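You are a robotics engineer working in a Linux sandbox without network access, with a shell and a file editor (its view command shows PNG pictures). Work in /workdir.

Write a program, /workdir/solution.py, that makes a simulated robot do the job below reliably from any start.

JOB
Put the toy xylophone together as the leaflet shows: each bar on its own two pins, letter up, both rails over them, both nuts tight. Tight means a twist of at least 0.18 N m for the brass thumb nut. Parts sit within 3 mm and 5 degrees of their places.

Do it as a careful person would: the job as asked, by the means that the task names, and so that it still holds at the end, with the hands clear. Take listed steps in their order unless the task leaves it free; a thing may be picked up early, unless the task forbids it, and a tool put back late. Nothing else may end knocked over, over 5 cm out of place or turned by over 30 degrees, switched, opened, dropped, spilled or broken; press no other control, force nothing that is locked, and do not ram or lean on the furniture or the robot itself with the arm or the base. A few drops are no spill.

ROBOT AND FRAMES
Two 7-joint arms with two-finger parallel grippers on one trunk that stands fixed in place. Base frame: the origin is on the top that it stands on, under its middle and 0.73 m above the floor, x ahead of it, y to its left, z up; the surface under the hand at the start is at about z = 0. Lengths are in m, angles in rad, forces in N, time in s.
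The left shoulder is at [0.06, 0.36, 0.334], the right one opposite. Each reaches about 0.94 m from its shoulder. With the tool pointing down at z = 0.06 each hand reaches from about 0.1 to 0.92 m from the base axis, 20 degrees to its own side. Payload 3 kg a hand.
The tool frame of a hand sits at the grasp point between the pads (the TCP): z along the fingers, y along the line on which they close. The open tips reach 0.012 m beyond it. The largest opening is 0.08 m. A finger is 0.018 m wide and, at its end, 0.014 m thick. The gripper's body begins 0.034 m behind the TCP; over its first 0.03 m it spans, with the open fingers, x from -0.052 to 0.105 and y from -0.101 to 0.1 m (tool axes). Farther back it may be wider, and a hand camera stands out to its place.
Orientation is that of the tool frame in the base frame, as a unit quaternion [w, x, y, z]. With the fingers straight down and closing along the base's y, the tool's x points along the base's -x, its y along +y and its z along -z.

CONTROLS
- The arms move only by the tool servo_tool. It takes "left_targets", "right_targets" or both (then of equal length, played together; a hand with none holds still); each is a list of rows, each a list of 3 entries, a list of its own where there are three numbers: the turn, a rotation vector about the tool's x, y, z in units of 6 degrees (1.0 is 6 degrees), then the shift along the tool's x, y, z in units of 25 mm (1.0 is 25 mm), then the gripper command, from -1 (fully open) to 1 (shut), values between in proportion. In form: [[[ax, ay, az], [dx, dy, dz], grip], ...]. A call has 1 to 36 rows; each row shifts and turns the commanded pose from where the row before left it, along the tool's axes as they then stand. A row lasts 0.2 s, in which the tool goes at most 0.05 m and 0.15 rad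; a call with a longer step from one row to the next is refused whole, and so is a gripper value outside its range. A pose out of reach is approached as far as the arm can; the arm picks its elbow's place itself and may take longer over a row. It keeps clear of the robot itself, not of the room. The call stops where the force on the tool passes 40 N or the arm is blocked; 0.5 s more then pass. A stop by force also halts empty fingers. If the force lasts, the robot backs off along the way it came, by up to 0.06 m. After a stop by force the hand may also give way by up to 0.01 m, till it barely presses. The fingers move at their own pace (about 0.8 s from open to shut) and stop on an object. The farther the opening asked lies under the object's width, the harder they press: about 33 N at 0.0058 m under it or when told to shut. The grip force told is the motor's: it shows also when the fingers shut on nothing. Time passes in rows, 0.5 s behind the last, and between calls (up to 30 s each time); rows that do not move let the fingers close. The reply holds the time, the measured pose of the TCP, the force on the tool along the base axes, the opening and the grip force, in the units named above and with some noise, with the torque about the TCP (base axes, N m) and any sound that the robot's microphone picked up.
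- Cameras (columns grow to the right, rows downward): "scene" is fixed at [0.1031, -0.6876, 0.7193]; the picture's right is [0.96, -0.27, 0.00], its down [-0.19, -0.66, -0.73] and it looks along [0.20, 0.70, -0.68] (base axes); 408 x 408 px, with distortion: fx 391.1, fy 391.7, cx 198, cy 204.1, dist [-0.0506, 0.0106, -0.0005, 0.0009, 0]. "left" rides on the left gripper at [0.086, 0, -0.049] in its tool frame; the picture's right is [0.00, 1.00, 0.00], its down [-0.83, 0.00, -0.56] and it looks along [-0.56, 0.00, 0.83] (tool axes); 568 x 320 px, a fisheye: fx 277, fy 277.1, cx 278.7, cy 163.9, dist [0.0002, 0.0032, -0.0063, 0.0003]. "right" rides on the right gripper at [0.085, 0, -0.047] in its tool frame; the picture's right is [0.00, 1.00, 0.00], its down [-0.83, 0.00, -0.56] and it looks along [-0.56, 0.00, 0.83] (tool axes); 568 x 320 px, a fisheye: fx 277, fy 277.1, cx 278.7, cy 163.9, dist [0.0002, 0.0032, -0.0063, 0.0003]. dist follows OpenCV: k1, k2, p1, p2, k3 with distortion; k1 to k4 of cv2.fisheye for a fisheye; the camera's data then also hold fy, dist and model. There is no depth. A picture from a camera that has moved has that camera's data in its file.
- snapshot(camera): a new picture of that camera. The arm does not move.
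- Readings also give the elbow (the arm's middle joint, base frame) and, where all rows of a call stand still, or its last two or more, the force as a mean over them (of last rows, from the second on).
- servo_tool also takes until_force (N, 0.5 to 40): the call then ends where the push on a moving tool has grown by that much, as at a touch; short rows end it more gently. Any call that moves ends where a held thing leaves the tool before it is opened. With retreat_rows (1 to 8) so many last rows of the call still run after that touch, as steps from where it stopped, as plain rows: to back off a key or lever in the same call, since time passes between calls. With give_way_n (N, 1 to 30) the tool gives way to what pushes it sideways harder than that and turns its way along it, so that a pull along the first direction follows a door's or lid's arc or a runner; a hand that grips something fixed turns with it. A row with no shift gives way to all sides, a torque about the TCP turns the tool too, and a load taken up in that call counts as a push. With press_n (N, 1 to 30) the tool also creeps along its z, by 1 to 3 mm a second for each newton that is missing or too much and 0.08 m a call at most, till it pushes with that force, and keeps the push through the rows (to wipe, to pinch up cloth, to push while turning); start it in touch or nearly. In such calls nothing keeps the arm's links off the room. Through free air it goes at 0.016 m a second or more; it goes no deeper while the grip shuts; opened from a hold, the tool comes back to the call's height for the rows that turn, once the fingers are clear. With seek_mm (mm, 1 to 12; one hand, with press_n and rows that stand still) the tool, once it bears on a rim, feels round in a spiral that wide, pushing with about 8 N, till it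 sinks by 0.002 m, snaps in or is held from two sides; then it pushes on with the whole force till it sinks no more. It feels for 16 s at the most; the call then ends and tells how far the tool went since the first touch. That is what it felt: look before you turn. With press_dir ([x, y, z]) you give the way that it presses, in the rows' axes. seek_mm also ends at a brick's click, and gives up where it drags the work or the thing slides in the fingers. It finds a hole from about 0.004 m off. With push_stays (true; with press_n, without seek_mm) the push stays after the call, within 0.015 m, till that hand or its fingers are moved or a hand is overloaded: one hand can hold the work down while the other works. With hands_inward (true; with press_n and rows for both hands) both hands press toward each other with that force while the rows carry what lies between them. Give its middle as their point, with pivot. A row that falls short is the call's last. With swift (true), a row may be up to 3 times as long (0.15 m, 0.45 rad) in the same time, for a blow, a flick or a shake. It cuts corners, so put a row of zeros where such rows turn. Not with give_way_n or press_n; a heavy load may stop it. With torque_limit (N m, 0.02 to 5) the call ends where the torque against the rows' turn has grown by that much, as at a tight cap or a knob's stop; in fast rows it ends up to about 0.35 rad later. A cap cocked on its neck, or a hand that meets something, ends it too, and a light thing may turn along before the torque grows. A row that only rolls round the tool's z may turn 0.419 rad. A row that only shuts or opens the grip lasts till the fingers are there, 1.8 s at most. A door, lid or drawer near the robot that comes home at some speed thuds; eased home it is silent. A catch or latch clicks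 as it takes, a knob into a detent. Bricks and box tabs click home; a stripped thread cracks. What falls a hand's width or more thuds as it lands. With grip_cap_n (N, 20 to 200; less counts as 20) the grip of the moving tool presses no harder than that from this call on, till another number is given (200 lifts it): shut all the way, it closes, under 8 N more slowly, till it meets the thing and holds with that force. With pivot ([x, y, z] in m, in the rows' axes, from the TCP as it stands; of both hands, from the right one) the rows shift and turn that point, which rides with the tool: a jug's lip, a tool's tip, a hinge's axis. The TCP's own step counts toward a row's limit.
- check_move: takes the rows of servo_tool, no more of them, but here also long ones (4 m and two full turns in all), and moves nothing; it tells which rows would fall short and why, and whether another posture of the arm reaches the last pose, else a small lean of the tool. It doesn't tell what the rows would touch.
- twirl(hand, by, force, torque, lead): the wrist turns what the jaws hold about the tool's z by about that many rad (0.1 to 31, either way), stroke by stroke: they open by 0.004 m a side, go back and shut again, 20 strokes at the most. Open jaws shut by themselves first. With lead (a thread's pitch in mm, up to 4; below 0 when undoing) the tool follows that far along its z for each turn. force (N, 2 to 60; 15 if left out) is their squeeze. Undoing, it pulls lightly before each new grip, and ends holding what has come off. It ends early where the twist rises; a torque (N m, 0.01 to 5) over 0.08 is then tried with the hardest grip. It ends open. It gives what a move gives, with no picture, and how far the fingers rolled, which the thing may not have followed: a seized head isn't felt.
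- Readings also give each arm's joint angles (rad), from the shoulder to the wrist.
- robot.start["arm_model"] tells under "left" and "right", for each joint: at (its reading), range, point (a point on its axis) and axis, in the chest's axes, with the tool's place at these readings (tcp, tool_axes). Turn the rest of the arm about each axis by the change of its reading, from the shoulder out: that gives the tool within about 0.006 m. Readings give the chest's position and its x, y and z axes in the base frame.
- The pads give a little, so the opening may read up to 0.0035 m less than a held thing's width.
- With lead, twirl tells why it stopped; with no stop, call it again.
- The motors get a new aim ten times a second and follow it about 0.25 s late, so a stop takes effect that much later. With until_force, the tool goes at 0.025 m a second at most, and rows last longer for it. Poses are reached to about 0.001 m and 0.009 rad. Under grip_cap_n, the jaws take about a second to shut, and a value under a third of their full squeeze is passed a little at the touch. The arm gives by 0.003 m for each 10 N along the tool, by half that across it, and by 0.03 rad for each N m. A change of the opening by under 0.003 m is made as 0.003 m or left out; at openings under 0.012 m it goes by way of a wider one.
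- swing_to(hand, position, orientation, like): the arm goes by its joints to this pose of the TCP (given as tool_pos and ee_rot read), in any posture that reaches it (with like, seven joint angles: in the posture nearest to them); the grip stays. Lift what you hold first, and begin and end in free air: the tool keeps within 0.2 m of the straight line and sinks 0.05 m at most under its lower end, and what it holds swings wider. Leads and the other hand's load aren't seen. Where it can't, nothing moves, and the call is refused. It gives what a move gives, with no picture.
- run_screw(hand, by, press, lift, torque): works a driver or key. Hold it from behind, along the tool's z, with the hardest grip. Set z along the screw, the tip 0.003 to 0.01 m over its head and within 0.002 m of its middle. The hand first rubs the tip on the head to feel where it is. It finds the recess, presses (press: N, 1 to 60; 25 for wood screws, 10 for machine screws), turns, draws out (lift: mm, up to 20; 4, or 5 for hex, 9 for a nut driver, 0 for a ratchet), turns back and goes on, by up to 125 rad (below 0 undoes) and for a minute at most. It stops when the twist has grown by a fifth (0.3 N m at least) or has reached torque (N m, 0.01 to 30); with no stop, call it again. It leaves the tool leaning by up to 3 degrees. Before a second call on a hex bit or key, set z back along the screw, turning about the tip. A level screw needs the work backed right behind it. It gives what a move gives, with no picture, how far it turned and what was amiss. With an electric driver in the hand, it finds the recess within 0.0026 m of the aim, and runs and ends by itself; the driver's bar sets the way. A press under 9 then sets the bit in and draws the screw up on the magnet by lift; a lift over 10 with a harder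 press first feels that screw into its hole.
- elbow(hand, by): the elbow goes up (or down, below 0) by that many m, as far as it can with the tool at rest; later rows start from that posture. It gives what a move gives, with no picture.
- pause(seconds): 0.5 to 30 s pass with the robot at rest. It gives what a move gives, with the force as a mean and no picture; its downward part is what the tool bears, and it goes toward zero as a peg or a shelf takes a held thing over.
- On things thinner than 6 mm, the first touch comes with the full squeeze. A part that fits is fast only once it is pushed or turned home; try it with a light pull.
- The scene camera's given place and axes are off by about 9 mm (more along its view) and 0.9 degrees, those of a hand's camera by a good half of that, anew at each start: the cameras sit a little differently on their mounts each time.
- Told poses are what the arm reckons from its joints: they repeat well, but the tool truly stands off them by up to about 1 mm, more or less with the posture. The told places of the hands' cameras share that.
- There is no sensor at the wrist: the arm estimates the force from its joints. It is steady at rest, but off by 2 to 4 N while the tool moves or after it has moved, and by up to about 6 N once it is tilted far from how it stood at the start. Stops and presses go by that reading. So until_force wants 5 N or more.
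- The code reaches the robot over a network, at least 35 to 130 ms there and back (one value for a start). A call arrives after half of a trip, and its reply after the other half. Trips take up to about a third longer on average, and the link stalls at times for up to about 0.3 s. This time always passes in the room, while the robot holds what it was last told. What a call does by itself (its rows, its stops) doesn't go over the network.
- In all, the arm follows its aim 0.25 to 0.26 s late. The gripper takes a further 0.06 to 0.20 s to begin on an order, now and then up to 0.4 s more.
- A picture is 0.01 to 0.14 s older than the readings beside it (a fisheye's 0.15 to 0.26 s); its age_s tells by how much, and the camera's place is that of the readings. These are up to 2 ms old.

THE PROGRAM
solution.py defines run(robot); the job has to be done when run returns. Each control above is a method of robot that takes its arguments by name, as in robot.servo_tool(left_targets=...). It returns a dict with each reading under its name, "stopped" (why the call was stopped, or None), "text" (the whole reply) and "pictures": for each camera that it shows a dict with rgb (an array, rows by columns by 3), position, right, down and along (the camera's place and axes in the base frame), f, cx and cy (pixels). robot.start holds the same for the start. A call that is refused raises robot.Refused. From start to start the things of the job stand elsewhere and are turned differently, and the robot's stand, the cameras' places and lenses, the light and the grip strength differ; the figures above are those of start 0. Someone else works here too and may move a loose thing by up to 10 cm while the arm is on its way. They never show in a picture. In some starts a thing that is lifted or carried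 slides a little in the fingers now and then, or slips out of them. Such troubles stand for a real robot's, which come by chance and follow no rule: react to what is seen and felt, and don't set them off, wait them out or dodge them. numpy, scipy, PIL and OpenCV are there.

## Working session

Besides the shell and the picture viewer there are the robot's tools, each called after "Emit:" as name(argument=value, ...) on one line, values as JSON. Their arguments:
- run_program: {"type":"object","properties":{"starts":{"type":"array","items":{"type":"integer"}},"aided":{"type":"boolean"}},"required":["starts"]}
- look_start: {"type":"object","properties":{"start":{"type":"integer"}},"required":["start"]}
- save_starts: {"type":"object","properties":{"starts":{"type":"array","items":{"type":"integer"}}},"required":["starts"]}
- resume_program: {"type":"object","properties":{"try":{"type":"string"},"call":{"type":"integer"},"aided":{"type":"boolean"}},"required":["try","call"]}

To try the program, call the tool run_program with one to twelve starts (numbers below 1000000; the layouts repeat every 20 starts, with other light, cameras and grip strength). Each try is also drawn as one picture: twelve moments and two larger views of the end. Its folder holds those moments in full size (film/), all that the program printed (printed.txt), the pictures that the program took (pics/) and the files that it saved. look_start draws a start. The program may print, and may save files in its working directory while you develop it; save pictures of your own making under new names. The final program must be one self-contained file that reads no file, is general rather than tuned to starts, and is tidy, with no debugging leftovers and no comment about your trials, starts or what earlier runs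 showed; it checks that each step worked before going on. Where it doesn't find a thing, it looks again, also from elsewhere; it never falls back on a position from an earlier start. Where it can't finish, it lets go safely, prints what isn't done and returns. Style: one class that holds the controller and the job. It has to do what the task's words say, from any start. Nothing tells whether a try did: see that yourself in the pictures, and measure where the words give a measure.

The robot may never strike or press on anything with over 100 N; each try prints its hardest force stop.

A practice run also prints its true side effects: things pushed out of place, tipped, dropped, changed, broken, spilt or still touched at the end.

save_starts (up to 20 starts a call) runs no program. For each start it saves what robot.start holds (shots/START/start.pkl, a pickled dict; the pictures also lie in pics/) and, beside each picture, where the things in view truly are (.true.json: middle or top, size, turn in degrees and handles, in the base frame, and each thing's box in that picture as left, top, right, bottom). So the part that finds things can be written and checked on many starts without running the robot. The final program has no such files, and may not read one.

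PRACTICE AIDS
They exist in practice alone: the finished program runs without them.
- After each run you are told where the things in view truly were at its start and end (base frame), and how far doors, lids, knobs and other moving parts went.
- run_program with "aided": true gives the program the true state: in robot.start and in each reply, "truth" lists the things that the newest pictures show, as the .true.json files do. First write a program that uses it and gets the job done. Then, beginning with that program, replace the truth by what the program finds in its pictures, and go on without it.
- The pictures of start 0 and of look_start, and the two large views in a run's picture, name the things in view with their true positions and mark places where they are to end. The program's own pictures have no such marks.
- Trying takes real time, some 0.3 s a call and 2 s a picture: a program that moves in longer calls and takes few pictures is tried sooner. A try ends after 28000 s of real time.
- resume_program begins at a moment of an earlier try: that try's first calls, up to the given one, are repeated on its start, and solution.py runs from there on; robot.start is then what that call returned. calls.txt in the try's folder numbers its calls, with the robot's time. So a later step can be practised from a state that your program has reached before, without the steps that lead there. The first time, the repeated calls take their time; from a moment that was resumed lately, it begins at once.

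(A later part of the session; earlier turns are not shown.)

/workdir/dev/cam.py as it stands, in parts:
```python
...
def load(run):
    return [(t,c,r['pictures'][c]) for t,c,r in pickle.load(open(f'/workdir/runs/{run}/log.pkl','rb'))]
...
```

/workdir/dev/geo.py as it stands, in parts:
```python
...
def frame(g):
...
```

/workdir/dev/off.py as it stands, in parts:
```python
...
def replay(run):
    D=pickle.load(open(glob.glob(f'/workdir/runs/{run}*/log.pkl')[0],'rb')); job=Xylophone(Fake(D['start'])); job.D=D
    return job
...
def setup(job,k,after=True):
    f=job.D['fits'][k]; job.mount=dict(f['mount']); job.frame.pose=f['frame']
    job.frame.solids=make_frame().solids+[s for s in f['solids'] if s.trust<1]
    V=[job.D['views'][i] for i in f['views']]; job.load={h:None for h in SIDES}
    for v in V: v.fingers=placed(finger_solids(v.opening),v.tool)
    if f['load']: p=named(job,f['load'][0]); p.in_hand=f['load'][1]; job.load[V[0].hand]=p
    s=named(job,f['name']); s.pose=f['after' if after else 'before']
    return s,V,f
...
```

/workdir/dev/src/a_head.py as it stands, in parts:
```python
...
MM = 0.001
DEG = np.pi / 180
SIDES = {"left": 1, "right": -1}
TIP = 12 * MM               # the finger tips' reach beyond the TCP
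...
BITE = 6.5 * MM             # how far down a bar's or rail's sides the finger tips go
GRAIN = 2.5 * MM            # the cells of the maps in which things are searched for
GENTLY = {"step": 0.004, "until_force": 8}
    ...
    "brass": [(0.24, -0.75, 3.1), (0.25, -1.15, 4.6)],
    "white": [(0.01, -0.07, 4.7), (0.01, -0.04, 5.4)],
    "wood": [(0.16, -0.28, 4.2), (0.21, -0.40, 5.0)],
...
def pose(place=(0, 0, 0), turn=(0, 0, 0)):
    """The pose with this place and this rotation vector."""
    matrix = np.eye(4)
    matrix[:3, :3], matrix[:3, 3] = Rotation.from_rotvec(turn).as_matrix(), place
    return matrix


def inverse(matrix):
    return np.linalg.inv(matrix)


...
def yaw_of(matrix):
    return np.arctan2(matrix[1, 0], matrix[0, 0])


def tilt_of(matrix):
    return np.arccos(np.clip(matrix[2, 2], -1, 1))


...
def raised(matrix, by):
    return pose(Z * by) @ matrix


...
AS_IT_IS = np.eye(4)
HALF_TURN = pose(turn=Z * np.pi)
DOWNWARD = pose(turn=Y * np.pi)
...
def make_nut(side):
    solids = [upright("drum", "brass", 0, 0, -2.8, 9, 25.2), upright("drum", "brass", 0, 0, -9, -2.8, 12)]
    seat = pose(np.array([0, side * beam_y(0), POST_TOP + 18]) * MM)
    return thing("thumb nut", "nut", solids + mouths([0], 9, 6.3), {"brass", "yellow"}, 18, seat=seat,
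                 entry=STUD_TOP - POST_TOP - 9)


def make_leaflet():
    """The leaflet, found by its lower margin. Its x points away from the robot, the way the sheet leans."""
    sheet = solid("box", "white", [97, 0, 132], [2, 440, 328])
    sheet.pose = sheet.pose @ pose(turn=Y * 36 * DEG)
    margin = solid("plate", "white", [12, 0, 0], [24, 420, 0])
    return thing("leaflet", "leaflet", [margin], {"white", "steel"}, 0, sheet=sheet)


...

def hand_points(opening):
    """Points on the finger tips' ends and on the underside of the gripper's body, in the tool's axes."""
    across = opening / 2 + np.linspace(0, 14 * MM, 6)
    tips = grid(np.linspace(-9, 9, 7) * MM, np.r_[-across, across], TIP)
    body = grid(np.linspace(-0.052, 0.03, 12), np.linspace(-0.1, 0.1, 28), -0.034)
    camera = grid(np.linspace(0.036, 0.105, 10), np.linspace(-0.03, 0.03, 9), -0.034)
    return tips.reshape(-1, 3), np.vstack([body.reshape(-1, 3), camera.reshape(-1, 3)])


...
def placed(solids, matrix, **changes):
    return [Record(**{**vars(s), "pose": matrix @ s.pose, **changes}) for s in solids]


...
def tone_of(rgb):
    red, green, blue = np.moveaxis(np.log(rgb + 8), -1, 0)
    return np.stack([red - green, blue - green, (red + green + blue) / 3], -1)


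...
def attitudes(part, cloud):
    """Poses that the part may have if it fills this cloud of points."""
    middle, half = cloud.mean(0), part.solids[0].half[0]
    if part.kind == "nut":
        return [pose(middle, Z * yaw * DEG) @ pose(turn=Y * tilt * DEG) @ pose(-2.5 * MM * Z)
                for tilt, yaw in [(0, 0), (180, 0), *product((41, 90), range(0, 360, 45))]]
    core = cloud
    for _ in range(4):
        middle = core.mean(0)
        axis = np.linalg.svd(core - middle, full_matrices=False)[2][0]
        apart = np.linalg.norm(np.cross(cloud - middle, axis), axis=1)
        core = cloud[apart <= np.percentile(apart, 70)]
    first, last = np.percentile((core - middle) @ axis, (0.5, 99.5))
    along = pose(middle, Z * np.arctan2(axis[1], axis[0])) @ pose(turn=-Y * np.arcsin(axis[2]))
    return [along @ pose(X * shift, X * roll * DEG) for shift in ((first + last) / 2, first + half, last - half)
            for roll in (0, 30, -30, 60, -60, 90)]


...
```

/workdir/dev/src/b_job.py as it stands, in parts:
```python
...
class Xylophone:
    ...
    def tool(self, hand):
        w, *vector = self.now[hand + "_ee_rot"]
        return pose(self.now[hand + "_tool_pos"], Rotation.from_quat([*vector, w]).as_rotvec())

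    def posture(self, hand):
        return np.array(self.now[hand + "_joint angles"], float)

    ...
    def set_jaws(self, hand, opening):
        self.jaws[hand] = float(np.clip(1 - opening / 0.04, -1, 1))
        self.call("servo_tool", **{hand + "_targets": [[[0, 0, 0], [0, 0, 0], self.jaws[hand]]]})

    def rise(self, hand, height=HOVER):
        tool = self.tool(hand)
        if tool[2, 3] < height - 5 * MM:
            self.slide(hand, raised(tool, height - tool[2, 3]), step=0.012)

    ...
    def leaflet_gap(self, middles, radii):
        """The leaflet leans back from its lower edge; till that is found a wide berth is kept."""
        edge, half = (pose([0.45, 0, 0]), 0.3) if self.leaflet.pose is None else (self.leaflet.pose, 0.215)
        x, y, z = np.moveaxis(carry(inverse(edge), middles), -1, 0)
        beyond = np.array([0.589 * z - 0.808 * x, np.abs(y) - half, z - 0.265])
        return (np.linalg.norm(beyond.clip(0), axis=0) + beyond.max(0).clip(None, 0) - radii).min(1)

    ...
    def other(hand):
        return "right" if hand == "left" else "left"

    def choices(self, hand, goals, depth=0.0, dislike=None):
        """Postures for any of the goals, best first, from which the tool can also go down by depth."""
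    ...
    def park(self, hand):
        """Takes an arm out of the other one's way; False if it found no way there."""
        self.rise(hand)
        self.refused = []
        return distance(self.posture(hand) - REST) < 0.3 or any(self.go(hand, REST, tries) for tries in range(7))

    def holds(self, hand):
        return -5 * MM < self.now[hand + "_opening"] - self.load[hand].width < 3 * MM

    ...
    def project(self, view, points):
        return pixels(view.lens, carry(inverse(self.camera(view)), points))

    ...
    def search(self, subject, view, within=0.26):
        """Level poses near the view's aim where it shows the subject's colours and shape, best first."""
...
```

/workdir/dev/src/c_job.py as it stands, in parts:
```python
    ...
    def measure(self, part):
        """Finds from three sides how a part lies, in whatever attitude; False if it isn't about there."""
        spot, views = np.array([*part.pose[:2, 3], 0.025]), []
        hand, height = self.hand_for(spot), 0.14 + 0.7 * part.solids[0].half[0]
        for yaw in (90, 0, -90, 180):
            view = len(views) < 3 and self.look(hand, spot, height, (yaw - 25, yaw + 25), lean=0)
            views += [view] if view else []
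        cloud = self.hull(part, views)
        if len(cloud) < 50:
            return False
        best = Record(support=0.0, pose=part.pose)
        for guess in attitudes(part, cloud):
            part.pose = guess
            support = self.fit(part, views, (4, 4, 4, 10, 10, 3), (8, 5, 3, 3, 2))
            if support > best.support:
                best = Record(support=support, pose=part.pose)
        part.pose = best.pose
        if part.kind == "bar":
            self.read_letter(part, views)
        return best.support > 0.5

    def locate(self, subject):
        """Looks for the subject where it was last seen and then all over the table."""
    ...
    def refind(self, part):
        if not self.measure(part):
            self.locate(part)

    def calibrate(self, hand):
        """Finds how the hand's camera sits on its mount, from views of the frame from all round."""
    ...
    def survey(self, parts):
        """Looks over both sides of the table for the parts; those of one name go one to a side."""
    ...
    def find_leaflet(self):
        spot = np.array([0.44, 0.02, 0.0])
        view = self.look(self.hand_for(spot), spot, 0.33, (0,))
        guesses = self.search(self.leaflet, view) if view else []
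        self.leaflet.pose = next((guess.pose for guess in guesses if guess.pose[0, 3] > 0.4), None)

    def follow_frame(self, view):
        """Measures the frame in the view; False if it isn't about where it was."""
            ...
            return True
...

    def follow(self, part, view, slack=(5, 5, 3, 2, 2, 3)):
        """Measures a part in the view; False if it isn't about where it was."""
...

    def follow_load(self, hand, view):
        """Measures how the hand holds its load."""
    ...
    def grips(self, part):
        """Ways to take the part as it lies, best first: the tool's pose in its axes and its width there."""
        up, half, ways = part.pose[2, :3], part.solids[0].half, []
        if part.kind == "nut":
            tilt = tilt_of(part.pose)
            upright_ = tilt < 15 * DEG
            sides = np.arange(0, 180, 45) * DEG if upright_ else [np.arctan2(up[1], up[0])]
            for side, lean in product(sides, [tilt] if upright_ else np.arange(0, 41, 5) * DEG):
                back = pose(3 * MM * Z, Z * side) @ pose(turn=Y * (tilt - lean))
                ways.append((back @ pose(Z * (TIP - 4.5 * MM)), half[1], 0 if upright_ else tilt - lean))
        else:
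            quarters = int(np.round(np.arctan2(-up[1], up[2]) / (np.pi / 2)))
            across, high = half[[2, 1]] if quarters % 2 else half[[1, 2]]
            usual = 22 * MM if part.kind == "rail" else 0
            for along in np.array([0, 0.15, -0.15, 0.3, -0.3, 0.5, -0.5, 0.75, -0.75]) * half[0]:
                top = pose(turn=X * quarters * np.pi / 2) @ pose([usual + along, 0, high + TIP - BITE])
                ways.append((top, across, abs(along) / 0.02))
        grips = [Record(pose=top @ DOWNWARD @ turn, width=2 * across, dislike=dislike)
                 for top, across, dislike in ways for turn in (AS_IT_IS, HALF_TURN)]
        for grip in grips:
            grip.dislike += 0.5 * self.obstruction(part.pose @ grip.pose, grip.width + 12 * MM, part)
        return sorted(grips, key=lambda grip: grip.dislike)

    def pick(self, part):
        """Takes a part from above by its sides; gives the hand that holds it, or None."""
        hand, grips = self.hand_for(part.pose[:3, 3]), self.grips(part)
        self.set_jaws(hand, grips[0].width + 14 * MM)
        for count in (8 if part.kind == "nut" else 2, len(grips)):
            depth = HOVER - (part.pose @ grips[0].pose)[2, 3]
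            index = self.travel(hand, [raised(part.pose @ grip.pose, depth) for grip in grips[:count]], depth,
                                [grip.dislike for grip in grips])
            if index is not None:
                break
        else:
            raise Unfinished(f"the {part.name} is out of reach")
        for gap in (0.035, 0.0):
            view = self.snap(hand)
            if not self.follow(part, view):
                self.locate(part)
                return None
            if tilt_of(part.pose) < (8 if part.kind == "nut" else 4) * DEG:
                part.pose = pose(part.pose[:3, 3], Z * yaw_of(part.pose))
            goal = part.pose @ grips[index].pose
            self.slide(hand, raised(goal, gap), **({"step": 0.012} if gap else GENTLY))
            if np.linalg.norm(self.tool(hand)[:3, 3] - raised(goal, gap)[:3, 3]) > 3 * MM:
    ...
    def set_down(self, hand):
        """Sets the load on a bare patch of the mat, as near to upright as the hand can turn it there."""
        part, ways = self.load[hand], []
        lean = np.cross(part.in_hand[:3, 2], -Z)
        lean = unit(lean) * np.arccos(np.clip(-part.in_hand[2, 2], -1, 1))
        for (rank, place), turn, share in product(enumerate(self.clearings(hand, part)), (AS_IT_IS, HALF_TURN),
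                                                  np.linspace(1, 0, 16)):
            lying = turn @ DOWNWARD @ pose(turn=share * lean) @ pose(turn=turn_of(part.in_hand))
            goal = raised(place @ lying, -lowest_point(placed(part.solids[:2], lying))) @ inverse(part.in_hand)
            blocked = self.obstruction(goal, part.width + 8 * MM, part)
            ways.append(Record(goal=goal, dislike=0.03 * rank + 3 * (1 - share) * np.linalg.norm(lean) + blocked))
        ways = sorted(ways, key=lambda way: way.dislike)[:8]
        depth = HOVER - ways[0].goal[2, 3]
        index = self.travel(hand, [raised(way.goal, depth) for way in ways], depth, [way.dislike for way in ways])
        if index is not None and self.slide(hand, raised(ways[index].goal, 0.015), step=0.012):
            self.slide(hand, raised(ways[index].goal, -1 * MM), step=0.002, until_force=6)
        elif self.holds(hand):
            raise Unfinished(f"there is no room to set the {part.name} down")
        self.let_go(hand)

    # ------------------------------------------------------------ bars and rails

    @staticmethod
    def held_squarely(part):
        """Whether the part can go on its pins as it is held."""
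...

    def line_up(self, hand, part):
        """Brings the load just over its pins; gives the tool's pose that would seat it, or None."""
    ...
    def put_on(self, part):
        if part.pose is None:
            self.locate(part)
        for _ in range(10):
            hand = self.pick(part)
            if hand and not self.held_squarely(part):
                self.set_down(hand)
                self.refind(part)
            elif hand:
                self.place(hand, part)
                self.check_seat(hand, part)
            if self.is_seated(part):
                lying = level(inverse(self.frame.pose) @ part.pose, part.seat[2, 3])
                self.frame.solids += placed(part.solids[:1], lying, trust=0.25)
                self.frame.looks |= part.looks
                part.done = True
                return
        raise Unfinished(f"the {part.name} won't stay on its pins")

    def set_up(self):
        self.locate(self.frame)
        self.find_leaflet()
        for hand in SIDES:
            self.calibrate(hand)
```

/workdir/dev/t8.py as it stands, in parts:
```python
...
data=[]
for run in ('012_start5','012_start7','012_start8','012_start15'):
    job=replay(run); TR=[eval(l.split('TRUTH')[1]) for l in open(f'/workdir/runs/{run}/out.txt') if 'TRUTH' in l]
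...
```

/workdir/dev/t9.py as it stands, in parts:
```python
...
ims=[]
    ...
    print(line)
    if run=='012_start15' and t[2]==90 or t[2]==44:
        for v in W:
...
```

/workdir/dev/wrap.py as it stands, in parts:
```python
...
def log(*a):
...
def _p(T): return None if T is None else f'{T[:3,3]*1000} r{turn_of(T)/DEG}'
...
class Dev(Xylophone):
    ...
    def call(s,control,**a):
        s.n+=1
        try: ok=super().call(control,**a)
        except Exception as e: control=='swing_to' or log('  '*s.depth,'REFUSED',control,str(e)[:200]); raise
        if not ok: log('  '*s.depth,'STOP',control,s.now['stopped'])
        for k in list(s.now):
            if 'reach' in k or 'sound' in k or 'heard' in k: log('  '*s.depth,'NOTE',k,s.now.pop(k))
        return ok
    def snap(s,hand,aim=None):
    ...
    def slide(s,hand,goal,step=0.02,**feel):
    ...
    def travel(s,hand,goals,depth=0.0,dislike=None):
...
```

View /tmp/a.png

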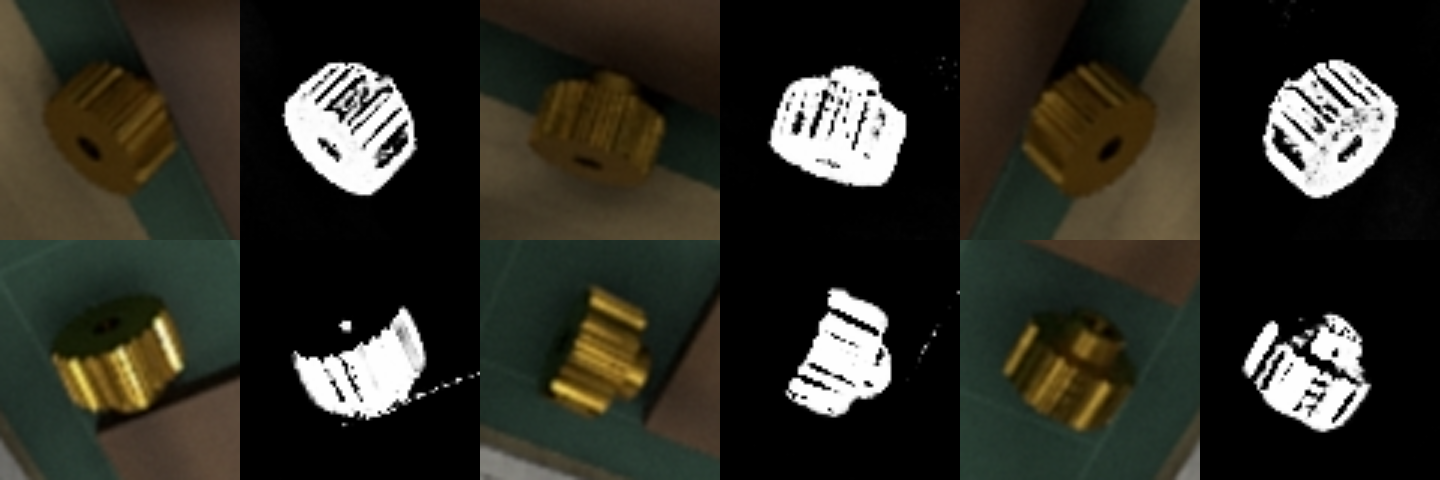

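```bash
cd /workdir/dev && python3 - <<'E'
from t8 import *
for job,k,t,run in data:
    s,W,f=setup(job,k)
    if len(W)>1 and run=='012_start15' and t[2]==90:
        u=job.project(W[0],np.array(t[1])).round().astype(int); rgb=W[0].lens['rgb'][u[1]-40:u[1]+40,u[0]-40:u[0]+40].astype(float)
        print(tone_of(rgb[22:26,40:46].mean((0,1))),tone_of(rgb[28:32,24:29].mean((0,1))),'mat',tone_of(rgb[5:10,5:10].mean((0,1))),tone_of(rgb[20:24,62:66].mean((0,1))))
E
python3 - <<'E'
a=open('src/a_head.py').read()
a=a.replace('''    "white": [''','''    "mirrored": [(0.20, -0.70, 2.9), (-0.20, -0.72, 2.9)],     # brass in which the mat shows
    "white": [''')
a=a.replace('{"brass", "yellow"}, 18, seat=seat,\n                 entry','{"brass", "mirrored", "yellow"}, 18,\n                 seat=seat, entry')
a=a.replace('[97, 0, 132], [2, 440, 328]','[97, 0, 132], [14, 464, 328]').replace("[24, 420, 0]","[24, 442, 0]")
a=a.replace("return [pose(middle, Z * yaw * DEG) @ pose(turn=Y * tilt * DEG) @ pose(-2.5 * MM * Z)","return [pose(middle - 2 * MM * Z, Z * yaw * DEG) @ pose(turn=Y * tilt * DEG) @ pose(-2.5 * MM * Z)")
a=a.replace("*product((41, 90), range(0, 360, 45))]]","*product((41, 90), range(0, 360, 30))]]")
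a=a.replace('''def hand_points''','''def top_grip(part, along=0.0):
    """The tool's pose, in the part's axes, in which it holds the upright part from above."""
    return pose([along, 0, 9 * MM + TIP - NUT_BITE if part.kind == "nut" else 4.5 * MM + TIP - BITE]) @ DOWNWARD


def hand_points''').replace("GRAIN = 2.5","NUT_BITE = 10.5 * MM        # and how far down a nut's\nGRAIN = 2.5")
open('src/a_head.py','w').write(a)
b=open('src/b_job.py').read()
b=b.replace("(self.leaflet.pose, 0.215)","(self.leaflet.pose, 0.228)")
open('src/b_job.py','w').write(b)
c=open('src/c_job.py').read()
c=c.replace("(4, 4, 4, 10, 10, 3), (8, 5, 3, 3, 2))","(6, 6, 6, 20, 20, 3), (12, 9, 7, 5, 4, 3, 2))")
c=c.replace("        return best.support > 0.5\n",'        return best.support > (0.65 if part.kind == "nut" else 0.5)\n')
i=c.index("        up, half, ways = part.pose[2, :3]"); j=c.index("        for grip in grips:\n            grip.dislike")
c=c[:i]+'''        up, half, tilt = part.pose[2, :3], part.solids[0].half, tilt_of(part.pose)
        if part.kind != "nut":
            quarters = int(np.round(np.arctan2(-up[1], up[2]) / (np.pi / 2)))
            across, high = half[[2, 1]] if quarters % 2 else half[[1, 2]]
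            side = pose(turn=X * quarters * np.pi / 2) @ pose([0.022 * (part.kind == "rail"), 0, high - half[2]])
            ways = [(side @ top_grip(part, along), 2 * across, abs(along) / 0.02)
                    for along in np.array([0, 0.15, -0.15, 0.3, -0.3, 0.5, -0.5, 0.75, -0.75]) * half[0]]
        else:
            high_side, head = np.arctan2(up[1], up[0]), pose(3 * MM * Z)
            if abs(up[2]) > 0.96:
                slants = [(side, np.pi * (up[2] < 0)) for side in np.arange(0, 180, 45) * DEG]
            else:
                slants = [(high_side, tilt - lean) for lean in np.arange(-10, 41, 5) * DEG]
            ways = [(pose(turn=Z * side) @ head @ pose(turn=Y * slant) @ inverse(head) @ top_grip(part),
                     2 * half[0], slant) for side, slant in slants]
            if abs(up[2]) < 0.2:
                by_its_ends = pose(turn=Z * high_side) @ pose(turn=Y * np.pi / 2) @ pose(turn=Z * np.pi / 2)
                ways.append((by_its_ends @ inverse(head) @ top_grip(part), 18 * MM, 2.5))
        grips = [Record(pose=grip @ turn, width=width, dislike=dislike)
                 for grip, width, dislike in ways for turn in (AS_IT_IS, HALF_TURN)]
'''+c[j:]
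c=c.replace('''        self.set_jaws(hand, grips[0].width + 14 * MM)
        for count in (8 if part.kind == "nut" else 2, len(grips)):
''','''        for count in (8 if part.kind == "nut" else 2, len(grips)):
''').replace('''        for gap in (0.035, 0.0):
            view''','''        self.set_jaws(hand, grips[index].width + 14 * MM)
        for gap in (0.035, 0.0):
            view''')
c=c.replace("np.linspace(1, 0, 16)","np.linspace(1, 0, int(np.linalg.norm(lean) / (3 * DEG)) + 1)")
c=c.replace('''    # ------------------------------------------------------------ bars and rails
''','''    def turn_over(self, giver):
        """Passes the upside-down load to the other hand, which takes it by its top; gives the holder."""
        part, taker = self.load[giver], self.other(giver)
        offer = pose([0.34, 0, 0.2], X * SIDES[giver] * np.pi / 2) @ pose(turn=Z * SIDES[giver] * np.pi / 2)
        if self.travel(giver, [offer]) is None or not self.follow_load(giver, self.snap(giver)):
            return giver
        if part.kind == "nut":
            quarter = yaw_of(inverse(part.in_hand)) + np.pi / 2
            grips = [pose(turn=Z * quarter) @ top_grip(part)]
        else:
            held_at = inverse(part.in_hand)[0, 3]
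            grips = [top_grip(part, held_at - np.copysign(0.026, held_at))]
        goals = [part.pose @ grips[0] @ turn for turn in (AS_IT_IS, HALF_TURN)]
        self.set_jaws(taker, part.width + 14 * MM)
        back = pose(-0.14 * Z)
        index = self.travel(taker, [goal @ back for goal in goals])
        if index is None or not self.holds(giver):
            return giver
        goal = goals[index]
        if self.slide(taker, goal @ pose(-0.03 * Z)) and self.slide(taker, goal, **GENTLY):
            self.set_jaws(taker, 0)
            if -5 * MM < self.now[taker + "_opening"] - part.width < 3 * MM:
                self.load[giver], self.load[taker], part.in_hand = None, part, inverse(goal) @ part.pose
                giver, taker = taker, giver
        self.set_jaws(taker, part.width + 14 * MM)
        self.slide(taker, self.tool(taker) @ back)
        self.park(taker)
        return giver

    # ------------------------------------------------------------ bars and rails
''')
c=c.replace('''                self.set_down(hand)
                self.refind(part)
''','''                self.set_down(self.turn_over(hand) if part.in_hand[2, 2] > 0.96 else hand)
                self.refind(part)
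''')
c=c.replace('''        self.find_leaflet()
        for hand in SIDES:
            self.calibrate(hand)
''','''        for hand in SIDES:
            self.calibrate(hand)
        self.find_leaflet()
''')
open('src/c_job.py','w').write(c)
w=open('wrap.py').read()
w=w.replace("if 'reach' in k or 'sound' in k or 'heard' in k:","if not k.startswith(('left_','right_','chest','pictures','text','arm_model','truth','time')) and k!='stopped' and k.startswith('stopped in'): s.now.pop(k)\n            elif not k.startswith(('left_','right_','chest','pictures','text','arm_model','truth','time')) and k!='stopped':")
w=w.replace("s.now['stopped'])","s.now['stopped'][:110])")
open('wrap.py','w').write(w)
E
cat > m3.py <<'E'
def tw(job,hand,**a):
    job.call('twirl',hand=hand,**a); log('TWIRL',a,job.tool(hand)[:3,3]*1000,job.now['time'],job.now[hand+'_opening'],job.now[hand+'_wrist_force'],job.now[hand+'_wrist_torque'],job.posture(hand))
def main(job):
    job.set_up(); log('leaflet',_p(job.leaflet.pose))
    for parts in (job.bars, job.rails):
        job.survey(parts)
        for part in parts:
            job.put_on(part)
    job.survey(job.nuts)
    for n in job.nuts:
        if n.pose is None: job.locate(n)
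        else: job.refind(n)
        log('NUT',_p(n.pose),tilt_of(n.pose)/DEG)
        for k in range(5):
            hand=job.pick(n)
            if hand and not job.held_squarely(n):
                job.set_down(job.turn_over(hand) if n.in_hand[2,2]>0.96 else hand); job.refind(n); log('NUT',_p(n.pose),tilt_of(n.pose)/DEG)
            elif hand: break
        goal=job.line_up(hand,n); log('MARK',job.n)
        job.slide(hand,raised(goal,(n.entry-1)*MM),step=0.001,until_force=6); log('above seat',(job.tool(hand)[2,3]-goal[2,3])*1000,'entry',n.entry)
        job.call('servo_tool',**{hand+'_targets':[[[0,0,0],[0,0,0],1.0]]*5},press_n=8,seek_mm=3); log('above seat',(job.tool(hand)[:3,3]-goal[:3,3])*1000,job.now['time'])
        job.snap(hand)
        if job.tool(hand)[2,3]-goal[2,3]>0.010: return
        job.load[hand]=None; n.pose=job.tool(hand)@n.in_hand
        for k in range(6):
            tw(job,hand,by=12.6,lead=1.0,torque=0.25); stop=job.now['stopped']
            job.jaws[hand]=1-job.now[hand+'_opening']/0.04
            v=job.snap(hand); job.follow_frame(v); job.follow(n,v)
            if stop: break
            t=job.tool(hand); g=(pose(n.pose[:3,3])@top_grip(n))[:3,3]; job.slide(hand,pose(g,Z*(yaw_of(t)+np.pi))@DOWNWARD,step=0.002)
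        job.rise(hand); job.snap(hand); n.done=True
        job.frame.solids+=placed(n.solids[:2],n.seat,trust=0.25)
E
./mk.sh m3.py; python3 t9.py | cut -c1-50,95-; python3 - <<'E'
from off import *
for s in (1,-1): print(pose([0.34, 0, 0.2], X * s * np.pi / 2) @ pose(turn=Z * s * np.pi / 2))
job=replay('012_start15'); s,W,f=setup(job,67); job.frame.pose=f['frame']; job.leaflet.pose=pose([0.515,0.034,0]); s.pose=pose([0.474,0.182,0.013],X*np.pi/2)
G=job.grips(s)
for g in G[:5]: T=s.pose@g.pose; print(T[:3,3],T[:3,2],T[:3,0],g.width,g.dislike,len(job.choices('left',[raised(T,0.09)],0.09)))
s.pose=pose([0.5,0.326,0.011],Y*np.pi/4); job.leaflet.pose=pose([0.506,0.01,0]);G=job.grips(s)
for g in G[:5]: T=s.pose@g.pose; print(T[:3,3],T[:3,2],T[:3,0],g.width,g.dislike,len(job.choices('left',[raised(T,0.09)],0.09)))
for run in ('012_start5','012_start7','012_start8','012_start15'):
    job=replay(run); job.mount=job.D['mount']; print(job.search(job.leaflet,job.D['views'][1])[0].pose[:2,3]*1000)
E
```

```text
[-0.18 -0.94  3.18] [-0.24 -0.92  3.1 ] mat [-0.32 -0.16  4.17] [-0.29 -0.15  4.08]
012_start5 44 4340 [ 2.8 -0.   2.6] [(0.94, 43), (4), (0.92, 44), (0.92, 44), (0.57, 91)]
012_start5 0 4654 [ 1.2 -0.1  3.7] [(0.96, 1), (0., (0.96, 3), (0.96, 2), (0.96, 1)]
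012_start7 90 4116 [3.3 0.4 1.4] [(0.88, 90), (0.6(0.82, 90), (0.63, 88), (0.59, 89)]
012_start7 0 7376 [-0.6 -0.   2.8] [(0.93, 1), (0., (0.94, 3), (0.93, 4), (0.93, 3)]
012_start7 41 5595 [-3.2  1.3  4.3] [(0.95, 41), (), (0.95, 41), (0.95, 41), (0.95, 40)]
012_start7 0 5507 [0.4 0.7 6.1] [(0.94, 1), (0.78,0.94, 3), (0.94, 3), (0.94, 3)]
012_start8 0 6178 [ 0.8 -0.2  4.7] [(0.93, 1), (0., (0.95, 2), (0.95, 2), (0.94, 2)]
012_start8 45 3708 [ 1.4 -0.1  1.5] [(0.88, 45), (6), (0.88, 46), (0.86, 46), (0.74, 75)]
012_start8 0 4759 [-0.9 -0.   4. ] [(0.92, 1), (0., (0.91, 4), (0.91, 3), (0.91, 3)]
012_start15 90 3361 [-1.4 -0.6  3. ] [(0.81, 90), 0), (0.8, 90), (0.56, 76), (0.54, 43)]
012_start15 0 6018 [-0.3  0.1  3. ] [(0.94, 0), (0, (0.94, 2), (0.94, 2), (0.94, 2)]
[[ 0.   -1.    0.    0.34]
 [ 0.    0.   -1.    0.  ]
 [ 1.    0.    0.    0.2 ]
 [ 0.    0.    0.    1.  ]]
[[ 0.    1.    0.    0.34]
 [-0.    0.    1.    0.  ]
 [ 1.   -0.    0.    0.2 ]
 [ 0.    0.    0.    1.  ]]
[0.47 0.18 0.02] [-0.  0. -1.] [-1.  0.  0.] 0.018000000000000002 2.5 314
[0.47 0.18 0.02] [-0.  0. -1.] [ 1. -0. -0.] 0.018000000000000002 25.0 0
[0.47 0.18 0.02] [-0.   -0.09 -1.  ] [-0.    1.   -0.09] 0.0252 28.158062789394613 0
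[0.47 0.18 0.02] [-0.   -0.17 -0.98] [-0.    0.98 -0.17] 0.0252 28.245329251994328 0
[0.47 0.18 0.02] [-0.    0.17 -0.98] [-0.   -0.98 -0.17] 0.0252 28.896263401595462 0
[0.5  0.33 0.02] [-0. -0. -1.] [ 1. -0. -0.] 0.0252 0.7853981633974484 210
[0.5  0.33 0.02] [ 0.09 -0.   -1.  ] [ 1.   -0.    0.09] 0.0252 0.8726646259971649 181
[0.5  0.33 0.02] [ 0.17 -0.   -0.98] [ 0.98 -0.    0.17] 0.0252 0.9599310885968814 220
[0.5  0.33 0.02] [-0.17 -0.   -0.98] [ 0.98 -0.   -0.17] 0.0252 2.1108652381980155 201
[0.5  0.33 0.02] [-0.09 -0.   -1.  ] [ 1.   -0.   -0.09] 0.0252 2.198131700797732 205
[507.5   7.5]
[285.  137.5]
[510.   -2.5]
[515.   32.5]
```

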